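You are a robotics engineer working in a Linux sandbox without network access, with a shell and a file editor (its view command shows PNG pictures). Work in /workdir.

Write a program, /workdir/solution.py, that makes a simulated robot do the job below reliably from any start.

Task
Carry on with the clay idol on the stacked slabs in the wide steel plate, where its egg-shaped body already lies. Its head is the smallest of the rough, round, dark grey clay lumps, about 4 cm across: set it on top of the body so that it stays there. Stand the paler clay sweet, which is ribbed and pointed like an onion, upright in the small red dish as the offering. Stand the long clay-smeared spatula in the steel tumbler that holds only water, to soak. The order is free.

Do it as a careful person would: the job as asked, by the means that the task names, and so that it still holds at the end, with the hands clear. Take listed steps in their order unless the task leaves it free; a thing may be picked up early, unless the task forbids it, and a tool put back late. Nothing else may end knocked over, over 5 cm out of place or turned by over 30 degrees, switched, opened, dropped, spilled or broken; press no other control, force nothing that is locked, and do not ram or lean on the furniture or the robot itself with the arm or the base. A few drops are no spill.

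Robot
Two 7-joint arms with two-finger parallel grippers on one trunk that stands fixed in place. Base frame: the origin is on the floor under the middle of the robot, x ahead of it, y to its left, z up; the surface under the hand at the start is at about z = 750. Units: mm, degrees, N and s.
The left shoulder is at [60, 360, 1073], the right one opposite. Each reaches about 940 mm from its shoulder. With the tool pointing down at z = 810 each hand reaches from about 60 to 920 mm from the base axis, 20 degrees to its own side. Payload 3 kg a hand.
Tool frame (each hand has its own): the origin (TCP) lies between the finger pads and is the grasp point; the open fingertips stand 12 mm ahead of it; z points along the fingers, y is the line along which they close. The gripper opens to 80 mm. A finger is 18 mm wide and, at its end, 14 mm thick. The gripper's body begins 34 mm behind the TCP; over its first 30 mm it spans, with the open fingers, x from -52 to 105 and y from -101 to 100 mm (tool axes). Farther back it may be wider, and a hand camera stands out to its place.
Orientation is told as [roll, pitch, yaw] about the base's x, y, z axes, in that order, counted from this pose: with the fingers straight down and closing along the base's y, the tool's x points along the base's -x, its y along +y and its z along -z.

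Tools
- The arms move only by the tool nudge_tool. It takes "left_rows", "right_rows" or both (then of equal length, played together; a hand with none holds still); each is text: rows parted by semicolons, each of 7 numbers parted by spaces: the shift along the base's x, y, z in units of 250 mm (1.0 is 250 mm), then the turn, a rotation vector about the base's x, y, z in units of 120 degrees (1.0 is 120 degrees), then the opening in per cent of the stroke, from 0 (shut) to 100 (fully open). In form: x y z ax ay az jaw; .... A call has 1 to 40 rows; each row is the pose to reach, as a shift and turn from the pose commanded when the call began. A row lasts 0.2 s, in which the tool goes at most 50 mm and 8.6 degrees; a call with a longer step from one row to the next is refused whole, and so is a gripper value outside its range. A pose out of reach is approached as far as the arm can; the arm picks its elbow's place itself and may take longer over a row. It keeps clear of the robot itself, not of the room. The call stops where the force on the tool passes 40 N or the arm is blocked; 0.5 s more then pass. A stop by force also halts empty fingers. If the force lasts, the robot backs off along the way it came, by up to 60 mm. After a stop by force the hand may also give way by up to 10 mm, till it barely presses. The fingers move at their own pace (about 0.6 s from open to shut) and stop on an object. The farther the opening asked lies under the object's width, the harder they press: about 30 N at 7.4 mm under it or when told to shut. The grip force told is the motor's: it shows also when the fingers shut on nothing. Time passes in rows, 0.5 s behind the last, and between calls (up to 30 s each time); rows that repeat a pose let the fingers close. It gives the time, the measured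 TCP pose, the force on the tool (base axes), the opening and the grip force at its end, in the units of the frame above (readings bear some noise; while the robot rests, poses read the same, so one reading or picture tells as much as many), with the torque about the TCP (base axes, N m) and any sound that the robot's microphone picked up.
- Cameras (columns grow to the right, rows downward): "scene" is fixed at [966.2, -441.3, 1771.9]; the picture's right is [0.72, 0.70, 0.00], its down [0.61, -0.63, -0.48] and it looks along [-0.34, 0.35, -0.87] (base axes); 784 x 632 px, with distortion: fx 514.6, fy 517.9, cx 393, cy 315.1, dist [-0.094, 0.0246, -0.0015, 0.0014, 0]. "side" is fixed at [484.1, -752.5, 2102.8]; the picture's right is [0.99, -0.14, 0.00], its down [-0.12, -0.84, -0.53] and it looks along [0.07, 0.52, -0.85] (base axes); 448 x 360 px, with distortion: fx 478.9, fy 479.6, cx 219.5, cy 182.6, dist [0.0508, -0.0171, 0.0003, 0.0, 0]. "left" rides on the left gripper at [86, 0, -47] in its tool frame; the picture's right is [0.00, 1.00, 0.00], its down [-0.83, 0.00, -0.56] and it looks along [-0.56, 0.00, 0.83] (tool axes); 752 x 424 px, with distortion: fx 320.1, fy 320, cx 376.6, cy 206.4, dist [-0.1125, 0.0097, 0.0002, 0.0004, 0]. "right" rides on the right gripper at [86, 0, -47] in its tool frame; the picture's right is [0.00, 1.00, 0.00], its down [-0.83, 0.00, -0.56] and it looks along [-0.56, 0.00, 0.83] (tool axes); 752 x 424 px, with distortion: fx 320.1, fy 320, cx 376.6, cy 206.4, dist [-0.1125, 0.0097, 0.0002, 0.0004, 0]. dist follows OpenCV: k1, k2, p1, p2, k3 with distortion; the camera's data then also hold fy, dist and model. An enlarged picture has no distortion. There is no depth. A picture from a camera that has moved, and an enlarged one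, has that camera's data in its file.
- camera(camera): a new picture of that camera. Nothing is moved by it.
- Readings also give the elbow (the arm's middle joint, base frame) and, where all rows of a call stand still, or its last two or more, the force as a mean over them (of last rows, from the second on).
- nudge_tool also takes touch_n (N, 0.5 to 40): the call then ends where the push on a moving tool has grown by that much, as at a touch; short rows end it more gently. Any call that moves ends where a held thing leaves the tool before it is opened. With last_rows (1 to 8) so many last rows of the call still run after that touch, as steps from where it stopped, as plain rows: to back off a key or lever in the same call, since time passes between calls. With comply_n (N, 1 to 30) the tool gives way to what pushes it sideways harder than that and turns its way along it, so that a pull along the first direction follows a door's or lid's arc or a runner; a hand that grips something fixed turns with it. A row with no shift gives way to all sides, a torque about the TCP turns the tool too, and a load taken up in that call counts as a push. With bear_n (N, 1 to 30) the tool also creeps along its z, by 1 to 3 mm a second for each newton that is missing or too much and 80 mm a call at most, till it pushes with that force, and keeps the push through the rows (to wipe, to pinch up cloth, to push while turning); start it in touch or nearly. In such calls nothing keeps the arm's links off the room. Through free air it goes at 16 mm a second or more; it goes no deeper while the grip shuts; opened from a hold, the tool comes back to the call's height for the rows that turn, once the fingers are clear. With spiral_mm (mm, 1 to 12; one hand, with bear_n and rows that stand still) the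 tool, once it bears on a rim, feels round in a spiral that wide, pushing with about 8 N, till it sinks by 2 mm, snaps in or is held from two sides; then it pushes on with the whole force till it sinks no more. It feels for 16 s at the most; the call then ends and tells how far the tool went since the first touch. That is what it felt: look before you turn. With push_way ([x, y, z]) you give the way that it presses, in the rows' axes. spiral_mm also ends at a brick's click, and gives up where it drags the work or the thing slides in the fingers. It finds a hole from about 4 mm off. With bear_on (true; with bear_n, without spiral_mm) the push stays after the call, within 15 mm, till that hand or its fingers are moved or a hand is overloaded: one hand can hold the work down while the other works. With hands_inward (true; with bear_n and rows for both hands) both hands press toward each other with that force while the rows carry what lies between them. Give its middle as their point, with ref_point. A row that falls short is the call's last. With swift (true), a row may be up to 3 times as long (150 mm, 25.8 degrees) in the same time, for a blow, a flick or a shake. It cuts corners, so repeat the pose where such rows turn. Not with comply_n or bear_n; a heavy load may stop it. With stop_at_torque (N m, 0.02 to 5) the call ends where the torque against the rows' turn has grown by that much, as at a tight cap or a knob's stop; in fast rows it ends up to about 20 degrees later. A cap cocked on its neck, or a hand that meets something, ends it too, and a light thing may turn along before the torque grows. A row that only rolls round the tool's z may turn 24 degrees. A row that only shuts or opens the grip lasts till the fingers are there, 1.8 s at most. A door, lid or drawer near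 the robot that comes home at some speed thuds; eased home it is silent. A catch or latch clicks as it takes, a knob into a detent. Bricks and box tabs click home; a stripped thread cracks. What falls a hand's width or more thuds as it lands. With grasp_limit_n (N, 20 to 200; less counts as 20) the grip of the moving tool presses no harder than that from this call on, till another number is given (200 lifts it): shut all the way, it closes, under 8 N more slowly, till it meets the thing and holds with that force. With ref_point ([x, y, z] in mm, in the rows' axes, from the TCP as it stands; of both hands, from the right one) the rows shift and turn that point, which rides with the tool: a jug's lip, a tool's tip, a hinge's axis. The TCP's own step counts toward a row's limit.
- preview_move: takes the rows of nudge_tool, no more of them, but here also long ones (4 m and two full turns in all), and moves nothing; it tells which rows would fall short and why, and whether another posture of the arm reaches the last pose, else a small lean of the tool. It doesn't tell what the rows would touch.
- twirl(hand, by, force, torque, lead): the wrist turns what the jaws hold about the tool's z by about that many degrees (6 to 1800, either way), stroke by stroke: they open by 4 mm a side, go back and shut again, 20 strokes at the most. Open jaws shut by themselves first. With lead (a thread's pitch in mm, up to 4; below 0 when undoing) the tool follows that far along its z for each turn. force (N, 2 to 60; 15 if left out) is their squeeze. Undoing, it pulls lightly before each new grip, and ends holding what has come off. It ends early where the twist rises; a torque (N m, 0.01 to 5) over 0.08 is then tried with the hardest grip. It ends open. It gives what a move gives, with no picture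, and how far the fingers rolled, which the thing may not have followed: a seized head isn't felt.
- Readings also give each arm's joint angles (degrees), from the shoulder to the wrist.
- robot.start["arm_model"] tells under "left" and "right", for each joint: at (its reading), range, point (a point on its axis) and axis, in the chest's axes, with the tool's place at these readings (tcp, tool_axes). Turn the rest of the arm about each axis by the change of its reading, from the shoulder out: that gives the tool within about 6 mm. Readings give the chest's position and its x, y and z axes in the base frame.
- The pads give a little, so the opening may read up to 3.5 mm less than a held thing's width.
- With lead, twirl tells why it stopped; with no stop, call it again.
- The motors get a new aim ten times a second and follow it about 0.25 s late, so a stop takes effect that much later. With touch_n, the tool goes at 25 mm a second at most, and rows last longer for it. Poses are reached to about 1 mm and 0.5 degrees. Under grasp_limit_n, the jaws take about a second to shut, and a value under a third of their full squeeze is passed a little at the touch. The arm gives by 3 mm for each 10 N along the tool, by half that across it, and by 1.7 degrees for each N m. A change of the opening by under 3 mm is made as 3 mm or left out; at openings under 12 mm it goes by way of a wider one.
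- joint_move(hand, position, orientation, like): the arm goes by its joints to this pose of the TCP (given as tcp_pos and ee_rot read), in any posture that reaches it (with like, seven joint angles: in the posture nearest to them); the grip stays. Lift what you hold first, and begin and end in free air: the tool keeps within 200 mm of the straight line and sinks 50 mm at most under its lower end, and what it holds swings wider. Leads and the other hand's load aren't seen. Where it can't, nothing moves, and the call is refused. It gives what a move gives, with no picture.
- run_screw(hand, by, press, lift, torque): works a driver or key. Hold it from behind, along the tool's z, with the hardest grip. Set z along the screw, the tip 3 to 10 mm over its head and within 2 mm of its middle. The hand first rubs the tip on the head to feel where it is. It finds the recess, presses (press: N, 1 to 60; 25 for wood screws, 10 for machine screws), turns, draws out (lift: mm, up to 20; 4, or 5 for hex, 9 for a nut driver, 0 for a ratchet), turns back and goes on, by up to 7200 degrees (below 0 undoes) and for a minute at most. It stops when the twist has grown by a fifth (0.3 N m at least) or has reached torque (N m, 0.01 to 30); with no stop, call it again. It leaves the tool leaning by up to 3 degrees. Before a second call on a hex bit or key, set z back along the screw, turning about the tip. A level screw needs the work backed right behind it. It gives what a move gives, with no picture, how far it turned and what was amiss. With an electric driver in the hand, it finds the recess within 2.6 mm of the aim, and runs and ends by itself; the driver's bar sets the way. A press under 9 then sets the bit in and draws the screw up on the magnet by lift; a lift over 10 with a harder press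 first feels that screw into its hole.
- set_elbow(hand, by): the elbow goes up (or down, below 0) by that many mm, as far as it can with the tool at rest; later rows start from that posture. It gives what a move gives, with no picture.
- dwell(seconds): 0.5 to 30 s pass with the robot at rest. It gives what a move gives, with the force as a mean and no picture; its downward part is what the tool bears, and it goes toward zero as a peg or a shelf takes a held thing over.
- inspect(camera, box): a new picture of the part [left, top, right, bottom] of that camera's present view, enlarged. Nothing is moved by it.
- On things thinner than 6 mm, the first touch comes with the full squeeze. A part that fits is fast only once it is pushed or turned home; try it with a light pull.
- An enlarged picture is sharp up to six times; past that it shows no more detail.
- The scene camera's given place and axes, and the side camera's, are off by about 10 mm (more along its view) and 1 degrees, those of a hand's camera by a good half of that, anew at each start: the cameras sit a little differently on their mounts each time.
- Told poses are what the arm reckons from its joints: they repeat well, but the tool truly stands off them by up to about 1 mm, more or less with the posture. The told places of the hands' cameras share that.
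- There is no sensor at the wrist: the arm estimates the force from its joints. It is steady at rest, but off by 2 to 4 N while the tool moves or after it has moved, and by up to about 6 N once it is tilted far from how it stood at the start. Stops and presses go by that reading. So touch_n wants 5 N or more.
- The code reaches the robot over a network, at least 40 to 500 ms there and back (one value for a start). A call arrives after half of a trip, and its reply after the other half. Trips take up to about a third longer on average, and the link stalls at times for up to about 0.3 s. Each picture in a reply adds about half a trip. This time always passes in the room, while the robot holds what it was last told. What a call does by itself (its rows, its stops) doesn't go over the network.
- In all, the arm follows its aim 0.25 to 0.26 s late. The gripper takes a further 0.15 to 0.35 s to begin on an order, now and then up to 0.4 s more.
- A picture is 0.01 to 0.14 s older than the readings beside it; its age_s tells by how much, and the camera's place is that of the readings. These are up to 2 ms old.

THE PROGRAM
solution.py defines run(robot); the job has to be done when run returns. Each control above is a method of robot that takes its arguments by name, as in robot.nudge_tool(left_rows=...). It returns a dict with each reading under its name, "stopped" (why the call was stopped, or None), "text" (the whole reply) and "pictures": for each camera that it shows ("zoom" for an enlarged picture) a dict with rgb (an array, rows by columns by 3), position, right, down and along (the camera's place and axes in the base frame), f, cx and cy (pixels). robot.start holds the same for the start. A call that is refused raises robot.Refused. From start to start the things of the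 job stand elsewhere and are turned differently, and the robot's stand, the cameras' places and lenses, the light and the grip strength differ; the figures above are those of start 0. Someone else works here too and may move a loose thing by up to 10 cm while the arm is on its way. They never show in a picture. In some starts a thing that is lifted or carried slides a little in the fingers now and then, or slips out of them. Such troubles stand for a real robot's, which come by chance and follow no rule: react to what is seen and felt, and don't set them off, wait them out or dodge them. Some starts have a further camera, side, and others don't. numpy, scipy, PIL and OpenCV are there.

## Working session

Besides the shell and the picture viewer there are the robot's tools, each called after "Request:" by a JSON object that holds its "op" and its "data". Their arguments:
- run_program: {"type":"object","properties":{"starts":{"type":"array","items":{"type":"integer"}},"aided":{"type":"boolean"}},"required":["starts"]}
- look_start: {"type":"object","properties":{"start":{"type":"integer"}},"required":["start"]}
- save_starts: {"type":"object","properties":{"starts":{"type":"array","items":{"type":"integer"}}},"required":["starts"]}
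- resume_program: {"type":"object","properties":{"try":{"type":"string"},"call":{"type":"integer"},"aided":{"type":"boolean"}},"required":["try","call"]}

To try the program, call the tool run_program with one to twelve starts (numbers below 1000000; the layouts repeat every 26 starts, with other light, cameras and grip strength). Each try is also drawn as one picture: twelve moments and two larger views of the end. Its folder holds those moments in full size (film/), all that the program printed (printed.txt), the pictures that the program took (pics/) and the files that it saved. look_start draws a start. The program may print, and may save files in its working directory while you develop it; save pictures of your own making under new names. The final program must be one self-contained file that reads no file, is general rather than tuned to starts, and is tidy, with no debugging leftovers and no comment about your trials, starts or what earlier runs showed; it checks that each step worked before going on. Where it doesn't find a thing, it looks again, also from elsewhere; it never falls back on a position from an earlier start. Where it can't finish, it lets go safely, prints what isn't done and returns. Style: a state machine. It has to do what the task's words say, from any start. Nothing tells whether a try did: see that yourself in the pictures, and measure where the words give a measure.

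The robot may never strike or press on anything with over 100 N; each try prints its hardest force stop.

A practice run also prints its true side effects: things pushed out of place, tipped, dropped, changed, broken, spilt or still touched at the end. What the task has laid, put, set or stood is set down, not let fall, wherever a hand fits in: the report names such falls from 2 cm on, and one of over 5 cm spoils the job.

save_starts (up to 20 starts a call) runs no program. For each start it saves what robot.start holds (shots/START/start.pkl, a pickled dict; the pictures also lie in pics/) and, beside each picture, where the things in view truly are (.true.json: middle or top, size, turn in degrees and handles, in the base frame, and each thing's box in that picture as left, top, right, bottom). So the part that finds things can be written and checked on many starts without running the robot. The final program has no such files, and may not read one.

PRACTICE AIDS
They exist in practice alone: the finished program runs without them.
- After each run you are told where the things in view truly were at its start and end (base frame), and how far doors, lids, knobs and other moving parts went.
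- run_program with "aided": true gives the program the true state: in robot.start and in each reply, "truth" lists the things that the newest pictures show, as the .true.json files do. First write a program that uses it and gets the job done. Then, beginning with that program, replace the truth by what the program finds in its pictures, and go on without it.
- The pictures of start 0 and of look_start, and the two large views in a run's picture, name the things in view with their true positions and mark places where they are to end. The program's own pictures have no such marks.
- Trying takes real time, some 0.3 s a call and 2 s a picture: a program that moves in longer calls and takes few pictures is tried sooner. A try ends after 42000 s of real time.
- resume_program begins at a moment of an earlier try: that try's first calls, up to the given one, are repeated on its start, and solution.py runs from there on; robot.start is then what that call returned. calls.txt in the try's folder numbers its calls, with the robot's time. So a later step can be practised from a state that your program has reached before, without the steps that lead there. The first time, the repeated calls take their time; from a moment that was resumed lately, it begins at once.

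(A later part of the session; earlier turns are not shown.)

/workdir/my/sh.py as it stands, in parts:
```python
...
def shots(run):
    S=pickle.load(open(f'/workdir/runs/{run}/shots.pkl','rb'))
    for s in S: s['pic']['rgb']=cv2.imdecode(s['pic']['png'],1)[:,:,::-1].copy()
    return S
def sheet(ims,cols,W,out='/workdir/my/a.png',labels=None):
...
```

```bash
cd /workdir; cat my/parts/p5_errands.py my/parts/p6_job.py
```

```text
# --------------------------------------------------------------------------- the three errands

def hovering(pose, height):
    """Poses that lead down to a grasp or a place, which the camera sees from the first two."""
    near = pose.backed(40)
    high = near.backed(20)
    return [high.at_height(max(height, high.place[2] + 20)), near, pose]


class Errand:
    """Bringing one thing to its place. A grip is the thing's pose in the tool frame."""

    name = ""
    duty = ""
    needs = ()                           # what else has to be found for it
    beside_target = ()                   # what the hand may come close to when it sets the thing down
    opening = 56.0
    least_width = 0.0                    # the jaws stand at least this far apart on the thing
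    force = 25

    def __init__(self, scene):
        self.scene, self.room = scene, scene.room

    @property
    def pose(self):
        return self.scene.poses[self.name]

    def load(self, grip):
        balls = SHAPES[self.name].balls
        return np.c_[grip.apply(balls[:, :3]), balls[:, 3] - 3]

    def setting(self, grip, ignore):
        return Setting(self.least_width + 12, self.load(grip), (self.name, *ignore), PARKED)

    def close(self, hand):
        hand.glide(opening=0, grasp_limit_n=self.force, rest=1)

    def is_held(self, hand):
        return hand.width > self.least_width and hand.squeeze > 2

    def let_go(self, hand):
        hand.glide(opening=hand.width + 6, rest=1)
        hand.load = NO_LOAD
        hand.glide(opening=self.opening)

    def lower(self, hand, pose, early):
        """Go down to a pose till something is felt; that must not be more than `early` before it."""
        stopped = hand.glide(pose, pace=2, touch_n=5)
        if not self.is_held(hand):
            raise Setback(f"the {self.name} has slipped out")
        if np.linalg.norm(hand.pose.place - pose.place) > early:
            raise Setback(f"the {self.name} met something on its way down")
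        return bool(stopped)

    def turned_ways(self, tool):
        """How the hand may be turned about its closing axis to lay the thing down, with costs."""
        return [(0, tool)]

    def resting_places(self, grip, tool):
        """Ways to lay the thing down on a free part of the table that both hands can reach."""
        spots = np.mgrid[330:520:30, -330:340:30].reshape(2, -1).T.astype(float)
        spots = np.c_[spots, np.full(len(spots), TABLE + 10)]
        spots = spots[spots[:, 0] > self.room.edge + 90]
        room = np.minimum(self.room.gaps(spots, 0, (self.name,)), self.room.clutter_gaps(spots, 0))
        costs = 6 * ramp(room, 140, 40) + np.hypot(spots[:, 0] - 420, spots[:, 1]) / 150
        ways = []
        for k in np.argsort(costs)[:10]:
            for extra, turned in self.turned_ways(tool):
                for yaw in range(-180, 180, 30):
                    thing = turned.yawed(yaw) @ grip
                    thing = resting(self.name, thing.shifted(at(spots[k] - middle_of(self.name, thing), 0)))
                    end = (thing @ grip.inverse()).shifted(UP)
                    ways.append(Way(costs[k] + extra, [end.shifted(115 * UP), end.shifted(15 * UP), end]))
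        return ways


class HeadErrand(Errand):
    name, duty = "head", "the head is not on the idol's body"
    needs, beside_target = ("plate",), ("idol",)
    least_width = 27.0

    def grasps(self):
        return [Way(abs(lean) / 12, hovering(Pose(self.pose.apply(18.5 * UP), attitude(yaw, lean)),
                                             SWING_FLOOR + 30 + max(lean, -2 * lean) / 3))
                for lean in (0, 10, -10, 20, -18, 30, 36, 42) for yaw in YAWS]

    def close(self, hand):
        """The clay is soft, so the jaws close in small steps till they just press on it."""
        for opening in np.arange(45, self.least_width, -3.1):
            hand.glide(opening=opening, grasp_limit_n=20)
            if hand.squeeze > 4:
                hand.glide(rest=1)
                if hand.squeeze > 4:
                    return

    def is_held(self, hand):
        return hand.width > self.least_width and hand.squeeze > 0.8

    def deliveries(self, grip, tool):
        body, ways = self.scene.body, []
        for yaw in YAWS:
            turned = tool.yawed(yaw)
            end = turned.shifted(body.top - (turned @ grip).place)
            low = end.shifted(14 * UP).backed(18)
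            ways.append(Way(2 * abs(turned.axes[:, 1] @ body.lengthwise),
                            [low.shifted(45 * UP), low, end.shifted(10 * UP), end]))
        return ways

    def set_down(self, hand, way):
        _, low, over, end = way.poses
        hand.creep(low)
        view = hand.look()
        likeness, shift = find_again(hand.zoom(view, self.scene.body.top, 40), self.scene.body)
        if likeness < 0.3:
            self.scene.body = None
            raise Setback("the body is not where it was")
        hand.creep(over.shifted(shift))
        if not self.lower(hand, end.shifted(shift - 10 * UP), early=20):
            raise Setback("the head did not meet the body")
        hand.glide(hand.pose.shifted(-4 * UP), pace=2, rest=3)
        hand.glide(hand.pose.shifted(3 * UP), pace=2)
        self.let_go(hand)
        self.scene.note("head", Pose(self.scene.body.top + shift))
        hand.move(hand.pose.shifted(20 * UP).backed(40), pace=10)

    def is_done(self):
        body = self.scene.body
        summit = self.scene.summit_near(body.top)
        return summit.top[2] > body.top[2] + 22 and apart(summit.top, body.top) < 20


class SweetErrand(Errand):
    name, duty = "sweet", "the sweet does not stand in the red dish"
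    needs, beside_target = ("dish",), ("dish",)
    least_width = 28.0

    def grasps(self):
        """Upright, it is taken by its belly from any side; fallen, so that it can be turned up."""
        axis = self.pose.axes[:, 2]
        if tilt(axis) < 15:
            choices = [(abs(lean) / 10, yaw, lean) for lean in (0, 10, -10, 20, 30, 38) for yaw in YAWS]
        else:
            choices = [((45 - lean if yaw == 0 else lean + 25) / 8, bearing(axis) + yaw + skew, lean)
                       for lean in range(-25, 46, 5) for yaw in (0, 180) for skew in (0,)]
        belly = self.pose.apply(SWEET_BELLY * UP)
        dish = self.scene.poses.get("dish")
        in_dish = dish is not None and apart(dish.place, belly) < 30
        tips = max(belly[2] - (2 if tilt(axis) < 15 else 9), DISH_RIM + 1.5 if in_dish else 0)
        ways = []
        for cost, yaw, lean in choices:
            axes = attitude(yaw, lean)
            rise = tips + fingertip_drop(axes) - belly[2]
            place = belly + rise * (UP - axes[:, 2]) / (1 + abs(axes[2, 2]))
            ways.append(Way(cost, hovering(Pose(place, axes), SWING_FLOOR + 30 + max(lean, -2 * lean) / 3)))
        return ways

    def turned_ways(self, tool):
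        return [(0, Pose(tool.place, turn(tool.axes[:, 1], angle) @ tool.axes)) for angle in range(-75, 76, 5)]

    def resting_places(self, grip, tool):
        ways = super().resting_places(grip, tool)
        tilts = [tilt((way.poses[-1] @ grip).axes[:, 2]) for way in ways]
        limit = max(tilt((tool @ grip).axes[:, 2]) - 30, 1)
        return [Way(way.cost + angle / 3, way.poses) for way, angle in zip(ways, tilts) if angle < limit]

    def deliveries(self, grip, tool):
        """The fingers do not fit into the dish: they stop just over its rim."""
        dish, ways = self.scene.poses["dish"], []
        for _, leaned in self.turned_ways(tool):
            angle = tilt((leaned @ grip).axes[:, 2])
            for yaw in YAWS if angle < 4 else ():
                turned = leaned.yawed(yaw)
                end = turned.shifted(dish.place - (turned @ grip).place)
                end = end.at_height(max(end.place[2] + DISH_FLOOR - TABLE,
                                        DISH_RIM + 1 + fingertip_drop(end.axes)))
                over = end.shifted(12 * UP)
                ways.append(Way(0, [over.backed(35).at_height(SWING_FLOOR + 38), over.backed(35), over, end]))
        return ways

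    def set_down(self, hand, way):
        planned = self.scene.poses["dish"].place
        for pose in way.poses[1:3]:
            if not self.scene.follow(hand.look(), "dish"):
                raise Setback("the dish is not where it was")
            shift = self.scene.poses["dish"].place - planned
            if not hand.can_glide([way.poses[-1].shifted(shift)], Setting(ignore=self.beside_target)):
                raise Setback("the way to the dish is not free")
            hand.creep(pose.shifted(shift))
        self.lower(hand, way.poses[-1].shifted(shift), early=11)
        self.let_go(hand)
        self.scene.note("sweet", Pose(at(planned + shift, DISH_FLOOR)))
        hand.move(hand.pose.backed(40), pace=10)

    def is_done(self):
        dish = self.scene.poses["dish"]
        self.scene.forget("sweet")
        if not self.scene.examine(dish.place, {"sweet"}):
            return False
        return apart(self.pose.place, dish.place) < 18 and tilt(self.pose.axes[:, 2]) < 15


class SpatulaErrand(Errand):
    name, duty = "spatula", "the spatula does not stand in the tumbler"
    needs, beside_target = ("tumbler",), ("tumbler",)
    opening, least_width, force = 36.0, 6.0, 45

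    def grasps(self):
        """By the handle, best with the fingers leaning toward the blade."""
        ways = []
        for along in (60, 45, 75, 88):
            for flip, sign in ((180, 1), (0, -1)):
                for lean in (-18, -10, 0, 10, 20, 28, 35):
                    axes = attitude(bearing(self.pose.axes[:, 0]) + flip, lean)
                    grasp = Pose(self.pose.apply([along, 0, 0]), axes)
                    grasp = grasp.at_height(TABLE + max(7.5 + along / 10, 2.5 + fingertip_drop(axes)))
                    cost = (35 - sign * lean) / 12 + abs(along - 60) / 15
                    ways.append(Way(cost, [grasp.shifted(125 * UP), grasp.shifted(40 * UP), grasp]))
        return ways

    def deliveries(self, grip, tool):
        """Blade first, leaning a little, through the middle of the tumbler to its floor."""
        middle, ways = self.scene.poses["tumbler"].apply(53 * UP), []
        for cost, lean in ((0, 17), (0.7, 10), (1, 21)):
            for yaw in YAWS:
                axes = turn(UP, yaw) @ turn([0, 1, 0], 92.5 - lean)
                down = turn(UP, yaw) @ turn([0, 1, 0], -lean) @ -UP
                tip = middle + down * (middle[2] - TUMBLER_FLOOR - 1) / -down[2]
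                end = Pose(tip - axes @ SPATULA_TIP, axes) @ grip.inverse()
                inside = end.shifted(-65 * down)
                ways.append(Way(cost, [inside.shifted(55 * UP), inside, end]))
        return ways

    def watch(self, hand, way):
        """The carrying hand cannot see the tumbler, so the other one looks at it from the side."""
        mouth = self.scene.poses["tumbler"].apply(SHAPES["tumbler"].parts[0])
        centre, carrier = mouth.mean(axis=0), np.c_[hand.body()][:-len(hand.load)]
        ways = [view for distance in (270, 340, 420)
                for view in viewing(centre, distance, (35, 45, 25), (0, -12, 10))
                if not passes(view.poses[0].apply(LENS), unit(mouth - view.poses[0].apply(LENS)), carrier).any()]
        lowered = hand.follow(hand.posture[None], stack([hand.pose]), stack([way.poses[-1]]), Setting())[0][0]
        for _, (_, posture) in zip(range(12), hand.other.rank(ways)):
            if hand.other.clearance(posture[None], Setting(beside=lowered))[0] > 0 and hand.other.travel(posture):
                view = hand.other.look()
                if self.scene.follow(view, "tumbler") or self.scene.take_best(
                        "tumbler", [view], self.scene.area(centre)):
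                    return
        raise Setback("the tumbler is not where it was")

    def set_down(self, hand, way):
        planned = self.scene.poses["tumbler"].place
        self.watch(hand, way)
        shift = self.scene.poses["tumbler"].place - planned
        over, inside, end = (pose.shifted(shift) for pose in way.poses)
        if not hand.can_glide([over, inside, end], Setting(ignore=self.beside_target)):
            raise Setback("the way to the tumbler is not free")
        hand.creep(over)
        hand.creep(inside)
        hand.creep(Pose((inside.place + end.place) / 2, end.axes))
        self.lower(hand, end, early=35)
        self.let_go(hand)
        hand.move(hand.pose.backed(60), pace=10)
        self.room.put("spatula", [(*(planned + shift)[:2], 85, TUMBLER_RIM + 95)])
        hand.withdraw(70)

    def is_done(self):
        """Its handle has to show above the tumbler's rim, leaning on it."""
        tumbler = self.scene.poses["tumbler"].place
        handle = Shape("grey", 0, [rod((40, 0, 6.5), (100, 0, 7))], NO_LOAD)
        for height in (340, 420):
            _, view = self.scene.look_down_on(tumbler, height)
            for yaw in range(0, 360, 4):
                for lean in (14, 20, 26, 32):
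                    rest = at(tumbler + 26 * heading(yaw), TUMBLER_RIM)
                    if match([view], handle, Pose(rest, turn(UP, yaw) @ turn([0, 1, 0], lean - 90))) > 0.45:
                        return True
        return False


# --------------------------------------------------------------------------- the state machine

class Plan(NamedTuple):
    errand: Errand
    hand: Hand
    grasp: Way
    relay: bool                          # only lay the thing down where it can be taken better


class Job:
    """Each state is a method that gives the next state; a setback leads to `recover`."""

    TRIES = 7                            # for each errand
    SETBACKS = 20                        # in all

    def __init__(self, robot):
        self.rig = Rig(robot)
        self.scene = Scene(self.rig)
        self.errands = [kind(self.scene) for kind in (SweetErrand, HeadErrand, SpatulaErrand)]
        self.done = []
        self.count = Counter()
        self.plan = self.grip = None

    def run(self):
        state = self.survey
        while state:
            try:
                state = state()
            except (Setback, self.rig.robot.Refused) as setback:
                print(f"setback in {state.__name__}: {setback}")
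                self.count["setbacks"] += 1
                state = self.recover if self.count["setbacks"] < self.SETBACKS else self.finish

    def open_errands(self):
        return [errand for errand in self.errands
                if errand not in self.done and self.count[errand.name] < self.TRIES]

    # finding and planning

    def survey(self):
        wanted = {name for errand in self.open_errands() for name in (errand.name, *errand.needs)}
        self.scene.survey(wanted)
        return self.choose

    def choose(self):
        """Take up the first errand that can be done now; the spatula, which stands tall, comes last."""
        errands = self.open_errands()
        if not errands:
            return self.review
        known = set(self.scene.poses) | ({"plate"} if self.scene.plate is not None else set())
        errands = [errand for errand in errands if known >= {errand.name, *errand.needs}]
        choices = [(errand, relay) for relay in (False, True) for errand in errands]
        for errand, relay in sorted(choices, key=lambda choice: choice[0].name == "spatula"):
            if errand.name == "head" and self.scene.body is None:
                self.scene.find_body()
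            self.plan = self.find_plan(errand, relay)
            if self.plan:
                return self.approach
        self.count["searches"] += 1
        return self.survey if self.count["searches"] < 3 else self.review

    def find_plan(self, errand, relay):
        """A hand and a grasp from which that hand also gets the thing to its place."""
        grasps = errand.grasps()
        for hand in self.rig.nearest_first(errand.pose.place):
            tried = []
            for grasp, _ in hand.rank(grasps, Setting(errand.opening, None, (errand.name,), PARKED)):
                tool = grasp.poses[-1]
                grip = tool.inverse() @ errand.pose
                kind = np.r_[tool.axes[2], (tool.place - errand.pose.place) @ tool.axes / 100]
                if any(np.abs(kind - other).max() < 0.02 for other in tried):
                    continue
                tried.append(kind)
                ways = errand.resting_places(grip, tool) if relay else errand.deliveries(grip, tool)
                if ways and hand.can_do(ways, errand.setting(grip, () if relay else errand.beside_target)):
                    return Plan(errand, hand, grasp, relay)
                if len(tried) >= 10:
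                    break
        return None

    # an errand

    def approach(self):
        """Go down around the thing, checking on the way that nothing has been moved."""
        errand, hand, grasp, _ = self.plan
        setting = Setting(ignore=(errand.name,))
        planned = errand.pose
        hand.other.park()
        hand.glide(opening=errand.opening)
        hand.go([grasp], setting)
        for stage in (1, 2):
            view = hand.look()
            self.scene.watch_neighbours(view, errand.name)
            if not self.scene.follow(view, errand.name):
                raise Setback(f"the {errand.name} is not where it was")
            poses = [errand.pose @ planned.inverse() @ pose for pose in grasp.poses[stage:]]
            if not hand.can_glide(poses, setting):
                raise Setback(f"the way to the {errand.name} is not free")
            hand.creep(poses[0])
        return self.grasp

    def grasp(self):
        errand, hand = self.plan[:2]
        self.count[errand.name] += 1
        errand.close(hand)
        if not errand.is_held(hand):
            raise Setback(f"the fingers did not get the {errand.name}")
        self.grip = hand.pose.inverse() @ errand.pose
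        self.grip.place[1] -= (self.grip.apply(SHAPES[errand.name].balls[0, :3]))[1]
        self.upright = hand.pose
        hand.load = errand.load(self.grip)
        self.scene.forget(errand.name)
        self.count["deliveries"] = 0
        hand.move(hand.pose.shifted(12 * UP), pace=6)
        hand.withdraw(30)
        return self.lay_down if self.plan.relay else self.deliver

    def deliver(self):
        errand, hand = self.plan[:2]
        self.count["deliveries"] += 1
        way = hand.go(errand.deliveries(self.grip, self.upright), Setting(ignore=errand.beside_target))
        if not errand.is_held(hand):
            raise Setback(f"the {errand.name} has slipped out")
        errand.set_down(hand, way)
        return self.verify

    def lay_down(self):
        errand, hand = self.plan[:2]
        way = hand.go(errand.resting_places(self.grip, self.upright))
        hand.creep(way.poses[1])
        errand.lower(hand, way.poses[2], early=16)
        errand.let_go(hand)
        self.scene.note(errand.name, hand.pose @ self.grip)
        hand.withdraw(40)
        return self.survey

    def verify(self):
        errand, hand = self.plan[:2]
        hand.withdraw(0)
        self.rig.call("dwell", seconds=2)
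        if not errand.is_done():
            raise Setback(errand.duty)
        self.done.append(errand)
        return self.choose

    # trouble and the end

    def recover(self):
        """Get the hands into free air. A thing still held is tried once more, then laid down."""
        for hand in self.rig.hands:
            hand.pose = hand.measured()
            if len(hand.load) and self.plan.errand.is_held(hand):
                hand.withdraw(0)
                return self.lay_down
            if len(hand.load) or hand.opening < 20:
                hand.load = NO_LOAD
                hand.glide(opening=self.plan.errand.opening)
            hand.withdraw(30)
        self.rig.call("dwell", seconds=2)
        return self.survey

    def review(self):
        """What was done earlier has to hold still."""
        self.count["reviews"] += 1
        for errand in self.done[:-1] if self.count["reviews"] < 3 else ():
            if not errand.is_done():
                self.done.remove(errand)
                raise Setback(errand.duty)
        return self.finish

    def finish(self):
        for hand in self.rig.hands:
            try:
                hand.park()
            except (Setback, self.rig.robot.Refused) as setback:
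                print(setback)
        for errand in self.errands:
            if errand not in self.done:
                print(f"not done: {errand.duty}")
        return None


def run(robot):
    Job(robot).run()
```

```bash
cd /workdir; cat my/dev.py; cat my/sh.py; cat my/lib.py
```

```text
# ---- dev hooks
import sys, pickle, traceback, time
TRUTH={}; SH=[]; ST=['']
NAMES=dict(head='small stock lump',sweet='dry clay modak',dish='red diya',tumbler='rinsing tumbler',spatula='clay spatula',body='clay ball',plate='wide steel plate',vase='tall vase')
def _c(t): return np.array(t.get('centre',t.get('top')),float)
def take_truth(r,rig=None):
    for x in r.get('truth') or []:
        o=TRUTH.get(x['name']); TRUTH[x['name']]=x
        if o and x['name'] in NAMES.values() and np.linalg.norm(_c(o)-_c(x))>3: print('      T',x['name'],_c(o),'->',_c(x),x.get('yaw'),x.get('tilt'))
def _call(self,control,**a):
    r=getattr(self.robot,control)(**a); self.reply={**self.reply,**r}; take_truth(r)
    if control in('joint_move','nudge_tool'):
        h=a.get('hand') or ('left' if 'left_rows' in a else 'right')
        extra={k:v for k,v in a.items() if k in('touch_n','grasp_limit_n')}
        print('%.1f'%r['t'],control[:5],h,r[h+'_tcp_pos'],r[h+'_ee_rot'],'F',r[h+'_contact_force'],'w',r[h+'_width'],r[h+'_grip_force'],extra or '',('STOP '+r['stopped'][:150]) if r['stopped'] else '', np.round(r[h+'_joint angles']).astype(int) if control=='joint_move' else '')
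    if 'sound' in r.get('text','').lower() or 'thud' in r.get('text',''): print('   SOUND',r['text'][-200:].replace('\n',' '))
    return r['stopped']
Rig.call=_call
_view=Hand.view
def view_(self,control,key,table=None,**a):
    v=_view(self,control,key,table,**a); pic=dict(self.rig.reply['pictures'][key]); pic['png']=cv2.imencode('.png',pic.pop('rgb')[:,:,::-1])[1]
    f=sys._getframe(2); tag=[]
    while f and len(tag)<3: tag.append(f.f_code.co_name); f=f.f_back
    SH.append(dict(tag='<'.join(tag),zoom=key=='zoom',side=self.side,pic=pic,pose=tuple(v.tool),width=v.width,blockers=v.blockers,table=v.table,truth=dict(TRUTH),t=self.rig.reply['t'])); print('   pic',len(SH)-1,self.side,key,tag[0]); return v
Hand.view=view_
def _err(n,pose):
    t=TRUTH.get(NAMES[n])
    if not t: return ''
    if n=='spatula': return np.round([*(pose.apply([102,0,0])-_c(t))[:2],(bearing(pose.axes[:,0])-t['yaw']+180)%360-180],1)
    return np.round((pose.apply([0,0,22 if n=='sweet' else 0])-_c(t))[:2],1),round(tilt(pose.axes[:,2])),t.get('tilt')
_note=Scene.note
def note_(self,n,pose): _note(self,n,pose); print('   NOTE',n,pose.place.round(),'err',_err(n,pose))
Scene.note=note_
def _log(name,show):
    f=globals()[name]
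    def g(*a,**k):
        r=f(*a,**k); print('   ',name,show(r,*a)); return r
    globals()[name]=g
def _t(n): return _c(TRUTH[NAMES[n]]) if NAMES[n] in TRUTH else np.zeros(3)
_log('find_mount',lambda r,*a:r.round(1)); _log('find_bounds',lambda r,*a:r); _log('find_plate',lambda r,*a:(round(r[0],2),(r[1]-_t('plate'))[:2].round()))
_log('find_vase',lambda r,*a:None if r is None else (r-_t('vase'))[:2].round()); _log('ribs',lambda r,*a:(round(r[0],2),r[1].round()))
_log('scan',lambda r,v,s,*a:([k for k in SHAPES if SHAPES[k] is s],[(round(m,2),*p.place[:2].round().astype(int).tolist()) for m,p in r]))
_log('find_summit',lambda r,*a:((r.top-at(_t('body'),0)).round(1),r.area,round(bearing(r.lengthwise))))
_log('find_again',lambda r,v,s:(round(r[0],2),r[1].round(1),'err',(s.top+r[1]-_t('body'))[:2].round(1)))
for _n in('survey','choose','approach','grasp','deliver','lay_down','verify','recover','review','finish'):
    def _w(f):
        def g(self):
            print('STATE',f.__name__,(self.plan.errand.name,self.plan.hand.side,self.plan.relay) if self.plan else '','cpu %.0f'%time.process_time()); sys.stdout.flush(); return f(self)
        g.__name__=f.__name__; return g
    setattr(Job,_n,_w(getattr(Job,_n)))
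def run(robot):
    out=sys.stdout; sys.stdout=open('log.txt','w')
    try: take_truth(robot.start); Job(robot).run()
    except Exception: traceback.print_exc(file=sys.stdout)
    finally:
        sys.stdout.close(); sys.stdout=out; pickle.dump(SH,open('shots.pkl','wb'))
        for l in open('log.txt'):
            if l.startswith(('setback','not done','Traceback')) or 'Error' in l: print(l.strip()[:110])
import pickle, cv2, numpy as np, sys
def shots(run):
    S=pickle.load(open(f'/workdir/runs/{run}/shots.pkl','rb'))
    for s in S: s['pic']['rgb']=cv2.imdecode(s['pic']['png'],1)[:,:,::-1].copy()
    return S
def sheet(ims,cols,W,out='/workdir/my/a.png',labels=None):
    o=[]
    for k,i in enumerate(ims):
        i=np.ascontiguousarray(i)
        if i.dtype!=np.uint8: i=np.clip(i*(255 if i.max()<=1.01 else 1),0,255).astype(np.uint8)
        if i.ndim==2: i=np.dstack([i]*3)
        i=cv2.resize(i[:,:,::-1],(W,int(i.shape[0]*W/i.shape[1])),interpolation=cv2.INTER_AREA if i.shape[1]>W else cv2.INTER_CUBIC)
        if labels: cv2.putText(i,str(labels[k]),(3,14),0,.45,(0,255,255),1)
        o.append(i)
    H=max(i.shape[0] for i in o); o=[np.pad(i,((0,H-i.shape[0]),(0,0),(0,0))) for i in o]
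    while len(o)%cols: o.append(np.zeros_like(o[0]))
    cv2.imwrite(out,np.vstack([np.hstack(o[k:k+cols]) for k in range(0,len(o),cols)]))
if __name__=='__main__':
    S=shots(sys.argv[1]); S=[s for s in S if len(sys.argv)<5 or any(t in s['tag'] for t in sys.argv[4:])]
    sheet([s['pic']['rgb'] for s in S],int(sys.argv[2]),int(sys.argv[3]),labels=[s['tag'] for s in S])
import sys; sys.path.insert(0,'/workdir/my')
import glob, os, time
from sh import *
for f in sorted(glob.glob('/workdir/my/parts/p[0-9]_*.py')): exec(compile(open(f).read(),f,'exec'))
MOUNT_AXES=np.array([[0,1,0],[-.8269,0,-.5623],[-.5623,0,.8269]])
def oldviews(run):
    V=[]
    for s in shots(run):
        p=s['pic']; A=np.array([p['right'],p['down'],p['along']]).T@MOUNT_AXES; tool=Pose(p['position']-A@LENS,A)
        own=finger_balls(s['width'])+[0,0,0,3]
        v=View(p,tool,s['width'],np.c_[tool.apply(own[:,:3]),own[:,3]],tab if s['zoom'] else None); tab=v.table
        v.tag,v.zoom,v.side,v.truth=s['tag'],s['zoom'],s['side'],s['truth']; V.append(v)
    for side in('left','right'):
        m=find_mount([v for v in V if v.side==side and v.tag in('survey','final')]); print(run,side,m.round(2))
        for v in V:
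            if v.side==side: v.seat(m)
    return V
NAMES=dict(head='small stock lump',sweet='dry clay modak',dish='red diya',tumbler='rinsing tumbler',spatula='clay spatula',body='clay ball',plate='wide steel plate',vase='tall vase')
def TC(truth,n):
    t=truth.get(NAMES[n]); return None if t is None else np.array(t.get('centre',t.get('top')),float)
def err(truth,n,pose):
    c=TC(truth,n)
    if c is None: return None
    if n=='spatula': return np.round([*(pose.apply([102,0,0])-c)[:2],(bearing(pose.axes[:,0])-truth[NAMES[n]]['yaw']+180)%360-180],1)
    return np.round((pose.place-c)[:2],1)
```

Request:
{"op": "run_program", "data": {"starts": [4,1], "aided": true}}

```text
start 4: the program ran to its end; ended at 558 s after 358 calls; force stops 0; side effects: modak tipped; picture: runs/010_start4/film.png
truly, at the start (base frame, mm): small stock lump middle [395.0, -70.0, 766.0]; clay ball middle [680.0, 6.0, 797.0]; dry clay modak middle [455.0, 96.0, 772.0], turned -16.0 degrees; red diya top [366.0, -562.0, 756.0], turned -160.0 degrees; clay spatula middle [279.0, 169.0, 765.0], turned 104.0 degrees; rinsing tumbler middle [407.0, -264.0, 799.0], turned -171.0 degrees; yellow flower bunch middle [759.0, 421.0, 1105.0], turned -90.0 degrees; small steel bowl middle [618.0, 298.0, 768.0], turned -90.0 degrees; string lights lead middle [378.0, 535.0, 1170.0]; small clay slab middle [680.0, 6.0, 774.0]; newspaper sheet middle [625.0, -345.0, 750.0], its own corners [[482.0, -192.0, 750.0], [498.0, -512.0, 751.0], [768.0, -498.0, 750.0], [751.0, -178.0, 751.0]], 100% lying open; large clay slab middle [682.0, 24.0, 761.0]; wide steel plate middle [671.0, 25.0, 759.0], turned -90.0 degrees; tall vase middle [759.0, 438.0, 963.0], turned -90.0 degrees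; string lights plug middle [300.0, 535.0, 1110.0], turned 0.0 degrees
truly, at the end (base frame, mm): small stock lump middle [786.0, -25.0, 772.0]; clay ball middle [680.0, 6.0, 796.0]; dry clay modak middle [788.0, 68.0, 767.0], turned -102.0 degrees; red diya top [366.0, -562.0, 756.0], turned -160.0 degrees; clay spatula middle [408.0, -290.0, 846.0], turned 92.0 degrees; rinsing tumbler middle [407.0, -264.0, 799.0], turned -171.0 degrees; string lights lead middle [378.0, 535.0, 1170.0]; string lights plug middle [300.0, 535.0, 1110.0], turned 0.0 degrees; yellow flower bunch middle [759.0, 421.0, 1105.0], turned -90.0 degrees; socket switch middle [300.0, 533.0, 1022.0], turned to 8.0 degrees (shut -8.0, open 8.0)
truly, parts that move: wheel head turns from 0 (shut) to 360 (open) degrees: 0 at the start, 0 to 0 on the way, 0 at the end; socket switch turns from -8 (shut) to 8 (open) degrees: 8 at the start, 8 to 8 on the way, 8 at the end; press lid turns from 0 (shut) to 105 (open) degrees: -0 at the start, -0 to -0 on the way, -0 at the end
setback in approach: the head is not where it was
setback in grasp: stopped in row 3 (left hand): the held thing left the tool; the commanded pose is now the me
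setback in verify: the head is not on the idol's body
setback in verify: the head is not on the idol's body
not done: the sweet does not stand in the red dish
not done: the head is not on the idol's body

start 1: the program ran to its end; ended at 828 s after 479 calls; force stops 0; side effects: none; picture: runs/010_start1/film.png
truly, at the start (base frame, mm): small stock lump middle [445.0, -20.0, 766.0]; clay ball middle [730.0, 56.0, 797.0]; dry clay modak middle [350.0, -45.0, 772.0], turned -12.0 degrees; red diya top [487.0, -474.0, 756.0], turned -2.0 degrees; clay spatula middle [349.0, 208.0, 765.0], turned -95.0 degrees; rinsing tumbler middle [408.0, -139.0, 799.0], turned -105.0 degrees; small steel bowl middle [668.0, 348.0, 768.0], turned -90.0 degrees; small clay slab middle [730.0, 56.0, 774.0]; large clay slab middle [732.0, 74.0, 761.0]; yellow flower bunch middle [809.0, 471.0, 1105.0], turned -90.0 degrees; wide steel plate middle [721.0, 75.0, 759.0], turned -90.0 degrees; red lamp dish middle [487.0, -474.0, 762.0], turned -2.0 degrees; tall vase middle [809.0, 488.0, 963.0], turned -90.0 degrees; newspaper sheet middle [675.0, -295.0, 750.0], its own corners [[532.0, -142.0, 750.0], [548.0, -462.0, 751.0], [818.0, -448.0, 750.0], [801.0, -128.0, 751.0]], 100% lying open; clay scrap middle [868.0, 309.0, 757.0]; wheel head middle [680.0, -575.0, 815.0], turned to 0.0 degrees (shut 0.0, open 360.0)
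truly, at the end (base frame, mm): small stock lump middle [732.0, 55.0, 832.0]; clay ball middle [730.0, 56.0, 796.0]; dry clay modak middle [487.0, -472.0, 778.0], turned -71.0 degrees; red diya top [487.0, -474.0, 756.0], turned -2.0 degrees; clay spatula middle [349.0, 208.0, 765.0], turned -95.0 degrees; rinsing tumbler middle [408.0, -139.0, 799.0], turned -105.0 degrees; string lights lead middle [428.0, 585.0, 1170.0]; string lights plug middle [350.0, 585.0, 1110.0], turned 0.0 degrees; red lamp dish middle [487.0, -474.0, 762.0], turned -2.0 degrees; socket switch middle [350.0, 583.0, 1022.0], turned to 8.0 degrees (shut -8.0, open 8.0); yellow flower bunch middle [809.0, 471.0, 1105.0], turned -90.0 degrees; wheel head middle [680.0, -575.0, 815.0], turned to 0.0 degrees (shut 0.0, open 360.0); banding wheel middle [680.0, -575.0, 773.0], turned -90.0 degrees
truly, parts that move: wheel head turns from 0 (shut) to 360 (open) degrees: 0 at the start, 0 to 0 on the way, 0 at the end; socket switch turns from -8 (shut) to 8 (open) degrees: 8 at the start, 8 to 8 on the way, 8 at the end; press lid turns from 0 (shut) to 105 (open) degrees: -0 at the start, -0 to -0 on the way, -0 at the end
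setback in approach: the spatula is not where it was
setback in approach: the spatula is not where it was
setback in approach: the spatula is not where it was
setback in approach: the spatula is not where it was
setback in approach: the spatula is not where it was
setback in approach: the spatula is not where it was
setback in approach: the spatula is not where it was
setback in approach: the spatula is not where it was
setback in approach: the spatula is not where it was
setback in approach: the spatula is not where it was
setback in approach: the spatula is not where it was
setback in approach: the spatula is not where it was
setback in approach: the spatula is not where it was
setback in approach: the spatula is not where it was
setback in approach: the spatula is not where it was
setback in approach: the spatula is not where it was
setback in approach: the spatula is not where it was
setback in approach: the spatula is not where it was
setback in approach: the spatula is not where it was
setback in approach: the spatula is not where it was
not done: the spatula does not stand in the tumbler
```

```bash
cd /workdir; ls runs/010_start4 runs/010_start1; grep -v "^[0-9.]* \(joint\|nudge\)" runs/010_start4/log.txt | cut -c1-200 | head -150
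```

```text
runs/010_start1:
calls.txt
film
film.png
log.txt
pics
printed.txt
shots.pkl
solution.py

runs/010_start4:
calls.txt
film
film.png
log.txt
pics
printed.txt
shots.pkl
solution.py
STATE survey  cpu 1
   pic 0 right right survey
   pic 1 left left survey
    find_bounds (np.float64(208.75), np.float64(543.75))
   pic 2 right right survey
   pic 3 left left survey
   pic 4 left left survey
    find_mount [-1.7 -0.5 -2.3  0.2]
    find_mount [ 2.6 -7.5 -3.6  0.9]
    find_bounds (np.float64(208.75), np.float64(543.75))
    find_vase [26. 35.]
    find_plate (1.71, array([-2., -2.]))
    scan (['dish'], [(0.83, 363, -561), (0.14, 697, 407), (0.12, 806, 485)])
   NOTE dish [ 363. -561.  750.] err (array([-2.9,  1.3]), 0, None)
    scan (['tumbler'], [(0.63, 405, -264), (0.62, 838, -628), (0.54, 900, -589)])
   NOTE tumbler [ 405. -264.  750.] err (array([-2.1, -0.1]), 0, 0)
    scan (['spatula'], [(0.76, 302, 68), (0.76, 302, 68), (0.76, 302, 68), (0.5, 254, 263), (0.5, 255, 260), (0.49, 254, 263)])
   NOTE spatula [302.  68. 750.] err [-0.1 -1.5 -0.6]
    scan (['sweet'], [(0.83, 454, 94), (0.52, 396, -71), (0.38, 266, 213), (0.34, 804, 259), (0.33, 528, -851), (0.27, 1046, -850), (0.25, 550, -858), (-1.0, 836, -775)])
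   pic 5 left left look_down_on
    scan (['sweet'], [(0.93, 454, 95), (0.39, 601, 149), (0.22, 577, 49)])
   pic 6 left zoom examine
    ribs (0.7, array([ 2.,  1., -0.]))
   NOTE head [455.  95. 750.] err (array([ 59.5, 165.3]), 0, None)
   pic 7 right right look_down_on
    scan (['sweet'], [(0.62, 391, -65), (0.37, 534, 8), (0.3, 518, -216)])
   pic 8 right zoom examine
    ribs (0.63, array([-27.,  24.,   1.]))
   pic 9 left left survey
   pic 10 left left survey
   pic 11 right right survey
   pic 12 right right survey
   pic 13 right right survey
    scan (['sweet'], [(0.81, 454, 94), (0.56, 394, -72), (0.34, 266, 212), (0.25, 528, -851), (0.23, 844, -780), (0.21, 739, 555), (0.2, 1045, -846), (0.18, 1007, 398)])
   pic 14 right right look_down_on
    scan (['sweet'], [(0.57, 394, -72), (0.4, 533, 3), (0.35, 506, -216)])
   pic 15 right zoom examine
    ribs (0.63, array([-26.,  23.,   1.]))
   pic 16 right zoom examine
    ribs (0.82, array([ -9., -38.,  21.]))
STATE choose  cpu 13
   pic 17 left left stereo
   pic 18 left left stereo
   pic 19 left left stereo
   pic 20 left left stereo
    find_summit (array([-11.8,  16. , 846. ]), np.float64(48620.25), 90)
   pic 21 left left stereo
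   pic 22 left zoom stereo
   pic 23 left left stereo
   pic 24 left zoom stereo
   pic 25 left left stereo
   pic 26 left zoom stereo
   pic 27 left left stereo
   pic 28 left zoom stereo
    find_summit (array([3.000e-01, 3.000e-01, 8.125e+02]), np.float64(2379.0), 165)
STATE approach ('head', 'left', False) cpu 19
   pic 29 left left approach
    scan (['tumbler'], [])
    scan (['dish'], [])
   NOTE head [452.  95. 750.] err (array([ 57. , 164.8]), 0, None)
      T dry clay modak [455.  96. 772.] -> [497. 184. 772.] -4.0 0
   pic 30 left left approach
    scan (['tumbler'], [])
    scan (['dish'], [])
setback in approach: the head is not where it was
STATE recover ('head', 'left', False) cpu 19
STATE survey ('head', 'left', False) cpu 19
   pic 31 right right survey
   pic 32 left left survey
   pic 33 right right survey
   pic 34 left left survey
   pic 35 left left survey
    scan (['dish'], [(0.83, 363, -561), (0.1, 752, 560), (0.07, 928, 577)])
   NOTE dish [ 363. -561.  750.] err (array([-2.9,  0.8]), 0, None)
    scan (['tumbler'], [(0.62, 404, -265), (0.61, 837, -629), (0.53, 900, -589)])
   NOTE tumbler [ 404. -265.  750.] err (array([-2.8, -1. ]), 0, 0)
    scan (['spatula'], [(0.75, 303, 68), (0.75, 303, 68), (0.75, 303, 68), (0.5, 255, 261), (0.5, 255, 261), (0.5, 254, 263)])
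   NOTE spatula [303.  68. 750.] err [-0.  -1.7 -0.6]
    scan (['sweet'], [(0.85, 497, 182), (0.5, 395, -72), (0.38, 267, 213), (0.31, 527, -857), (0.28, 1046, -850), (0.19, 975, 435), (-1.0, 836, -778), (-1.0, 989, 410)])
   pic 36 left left look_down_on
    scan (['sweet'], [(0.92, 497, 183), (0.29, 606, 276), (-1.0, 624, 104)])
   pic 37 left zoom examine
    ribs (0.65, array([ 2.,  1., -0.]))
   NOTE head [498. 184. 750.] err (array([102.6, 253.7]), 0, None)
   pic 38 right right look_down_on
    scan (['sweet'], [(0.61, 391, -66), (0.27, 530, 27), (-1.0, 520, 48)])
   pic 39 right zoom examine
    ribs (0.63, array([-34.,  32.,   2.]))
   pic 40 left left survey
   pic 41 left left survey
   pic 42 right right survey
   pic 43 right right survey
   pic 44 right right survey
    scan (['sweet'], [(0.8, 497, 182), (0.56, 395, -72), (0.34, 267, 213), (0.24, 846, -781), (0.24, 527, -856), (0.22, 742, 554), (0.22, 1012, 400), (0.19, 1044, -844)])
   pic 45 right right look_down_on
    scan (['sweet'], [(0.56, 395, -71), (0.41, 533, 3), (0.36, 504, -217)])
   pic 46 right zoom examine
    ribs (0.64, array([-26.,  23.,   1.]))
   pic 47 right zoom examine
    ribs (0.82, array([ -9., -38.,  21.]))
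STATE choose ('head', 'left', False) cpu 28
STATE approach ('head', 'left', False) cpu 29
   pic 48 left left approach
    scan (['tumbler'], [])
    scan (['dish'], [])
   NOTE head [495. 184. 750.] err (array([ 99.6, 253.9]), 0, None)
   pic 49 left left approach
    scan (['tumbler'], [])
    scan (['dish'], [])
   NOTE head [493. 185. 750.] err (array([ 97.9, 254.7]), 0, None)
STATE grasp ('head', 'left', False) cpu 30
      T dry clay modak [497. 183. 773.] -> [497. 184. 784.] -4.0 0
      T dry clay modak [497. 184. 784.] -> [497. 184. 772.] 0.0 0
setback in grasp: stopped in row 3 (left hand): the held thing left the tool; the commanded pose is now the measured one
STATE recover ('head', 'left', False) cpu 30
STATE survey ('head', 'left', False) cpu 30
   pic 50 right right survey
   pic 51 left left survey
   pic 52 right right survey
   pic 53 left left survey
   pic 54 left left survey
    scan (['dish'], [(0.83, 363, -561), (0.15, 696, 409), (0.11, 756, 563)])
   NOTE dish [ 363. -561.  750.] err (array([-3. ,  0.9]), 0, None)
    scan (['tumbler'], [(0.63, 835, -627), (0.62, 404, -265), (0.53, 900, -588)])
   NOTE tumbler [ 404. -265.  750.] err (array([-2.8, -0.6]), 0, 0)
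    scan (['spatula'], [(0.75, 303, 68), (0.75, 303, 68), (0.75, 303, 68), (0.5, 255, 261), (0.5, 255, 261), (0.5, 254, 263)])
   NOTE spatula [303.  68. 750.] err [ 0.  -2.  -0.6]
    scan (['sweet'], [(0.82, 496, 182), (0.51, 395, -71), (0.38, 266, 213), (0.34, 807, 255), (0.32, 527, -856), (0.28, 1045, -848), (-1.0, 984, 412), (-1.0, 836, -775)])
   pic 55 left left look_down_on
    scan (['sweet'], [(0.92, 497, 183), (0.37, 554, 103), (0.36, 615, 272)])
   pic 56 left zoom examine
    ribs (0.66, array([2., 2., 0.]))
   NOTE head [497. 183. 750.] err (array([102.2, 253.1]), 0, None)
   pic 57 left zoom examine
    ribs (0.73, array([  7., -16.,  -4.]))
   pic 58 right right look_down_on
    scan (['sweet'], [(0.61, 391, -65), (0.4, 534, 5), (0.12, 521, 42)])
   pic 59 right zoom examine
    ribs (0.63, array([-34.,  30.,   2.]))
   pic 60 left left survey
   pic 61 left left survey
   pic 62 right right survey
   pic 63 right right survey
   pic 64 right right survey
    scan (['sweet'], [(0.78, 497, 182), (0.56, 394, -72), (0.34, 267, 213), (0.3, 914, -797), (0.25, 527, -856), (0.24, 845, -783), (0.2, 1010, 402), (0.2, 1043, -842)])
   pic 65 right right look_down_on
    scan (['sweet'], [(0.57, 394, -72), (0.39, 532, 2), (0.35, 505, -216)])
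   pic 66 right zoom examine
    ribs (0.64, array([-26.,  23.,   2.]))
   pic 67 right zoom examine
```

```bash
cd /workdir; python - <<'E'
import sys; sys.path.insert(0,'my')
from sh import *
S=shots('010_start4')
idx=[5,6,7,8,14,15,16,37,57,29,30,49]
sheet([S[i]['pic']['rgb'] for i in idx],3,600,labels=[f"{i} {S[i]['tag']}" for i in idx])
E
```

```text
(no output)
```

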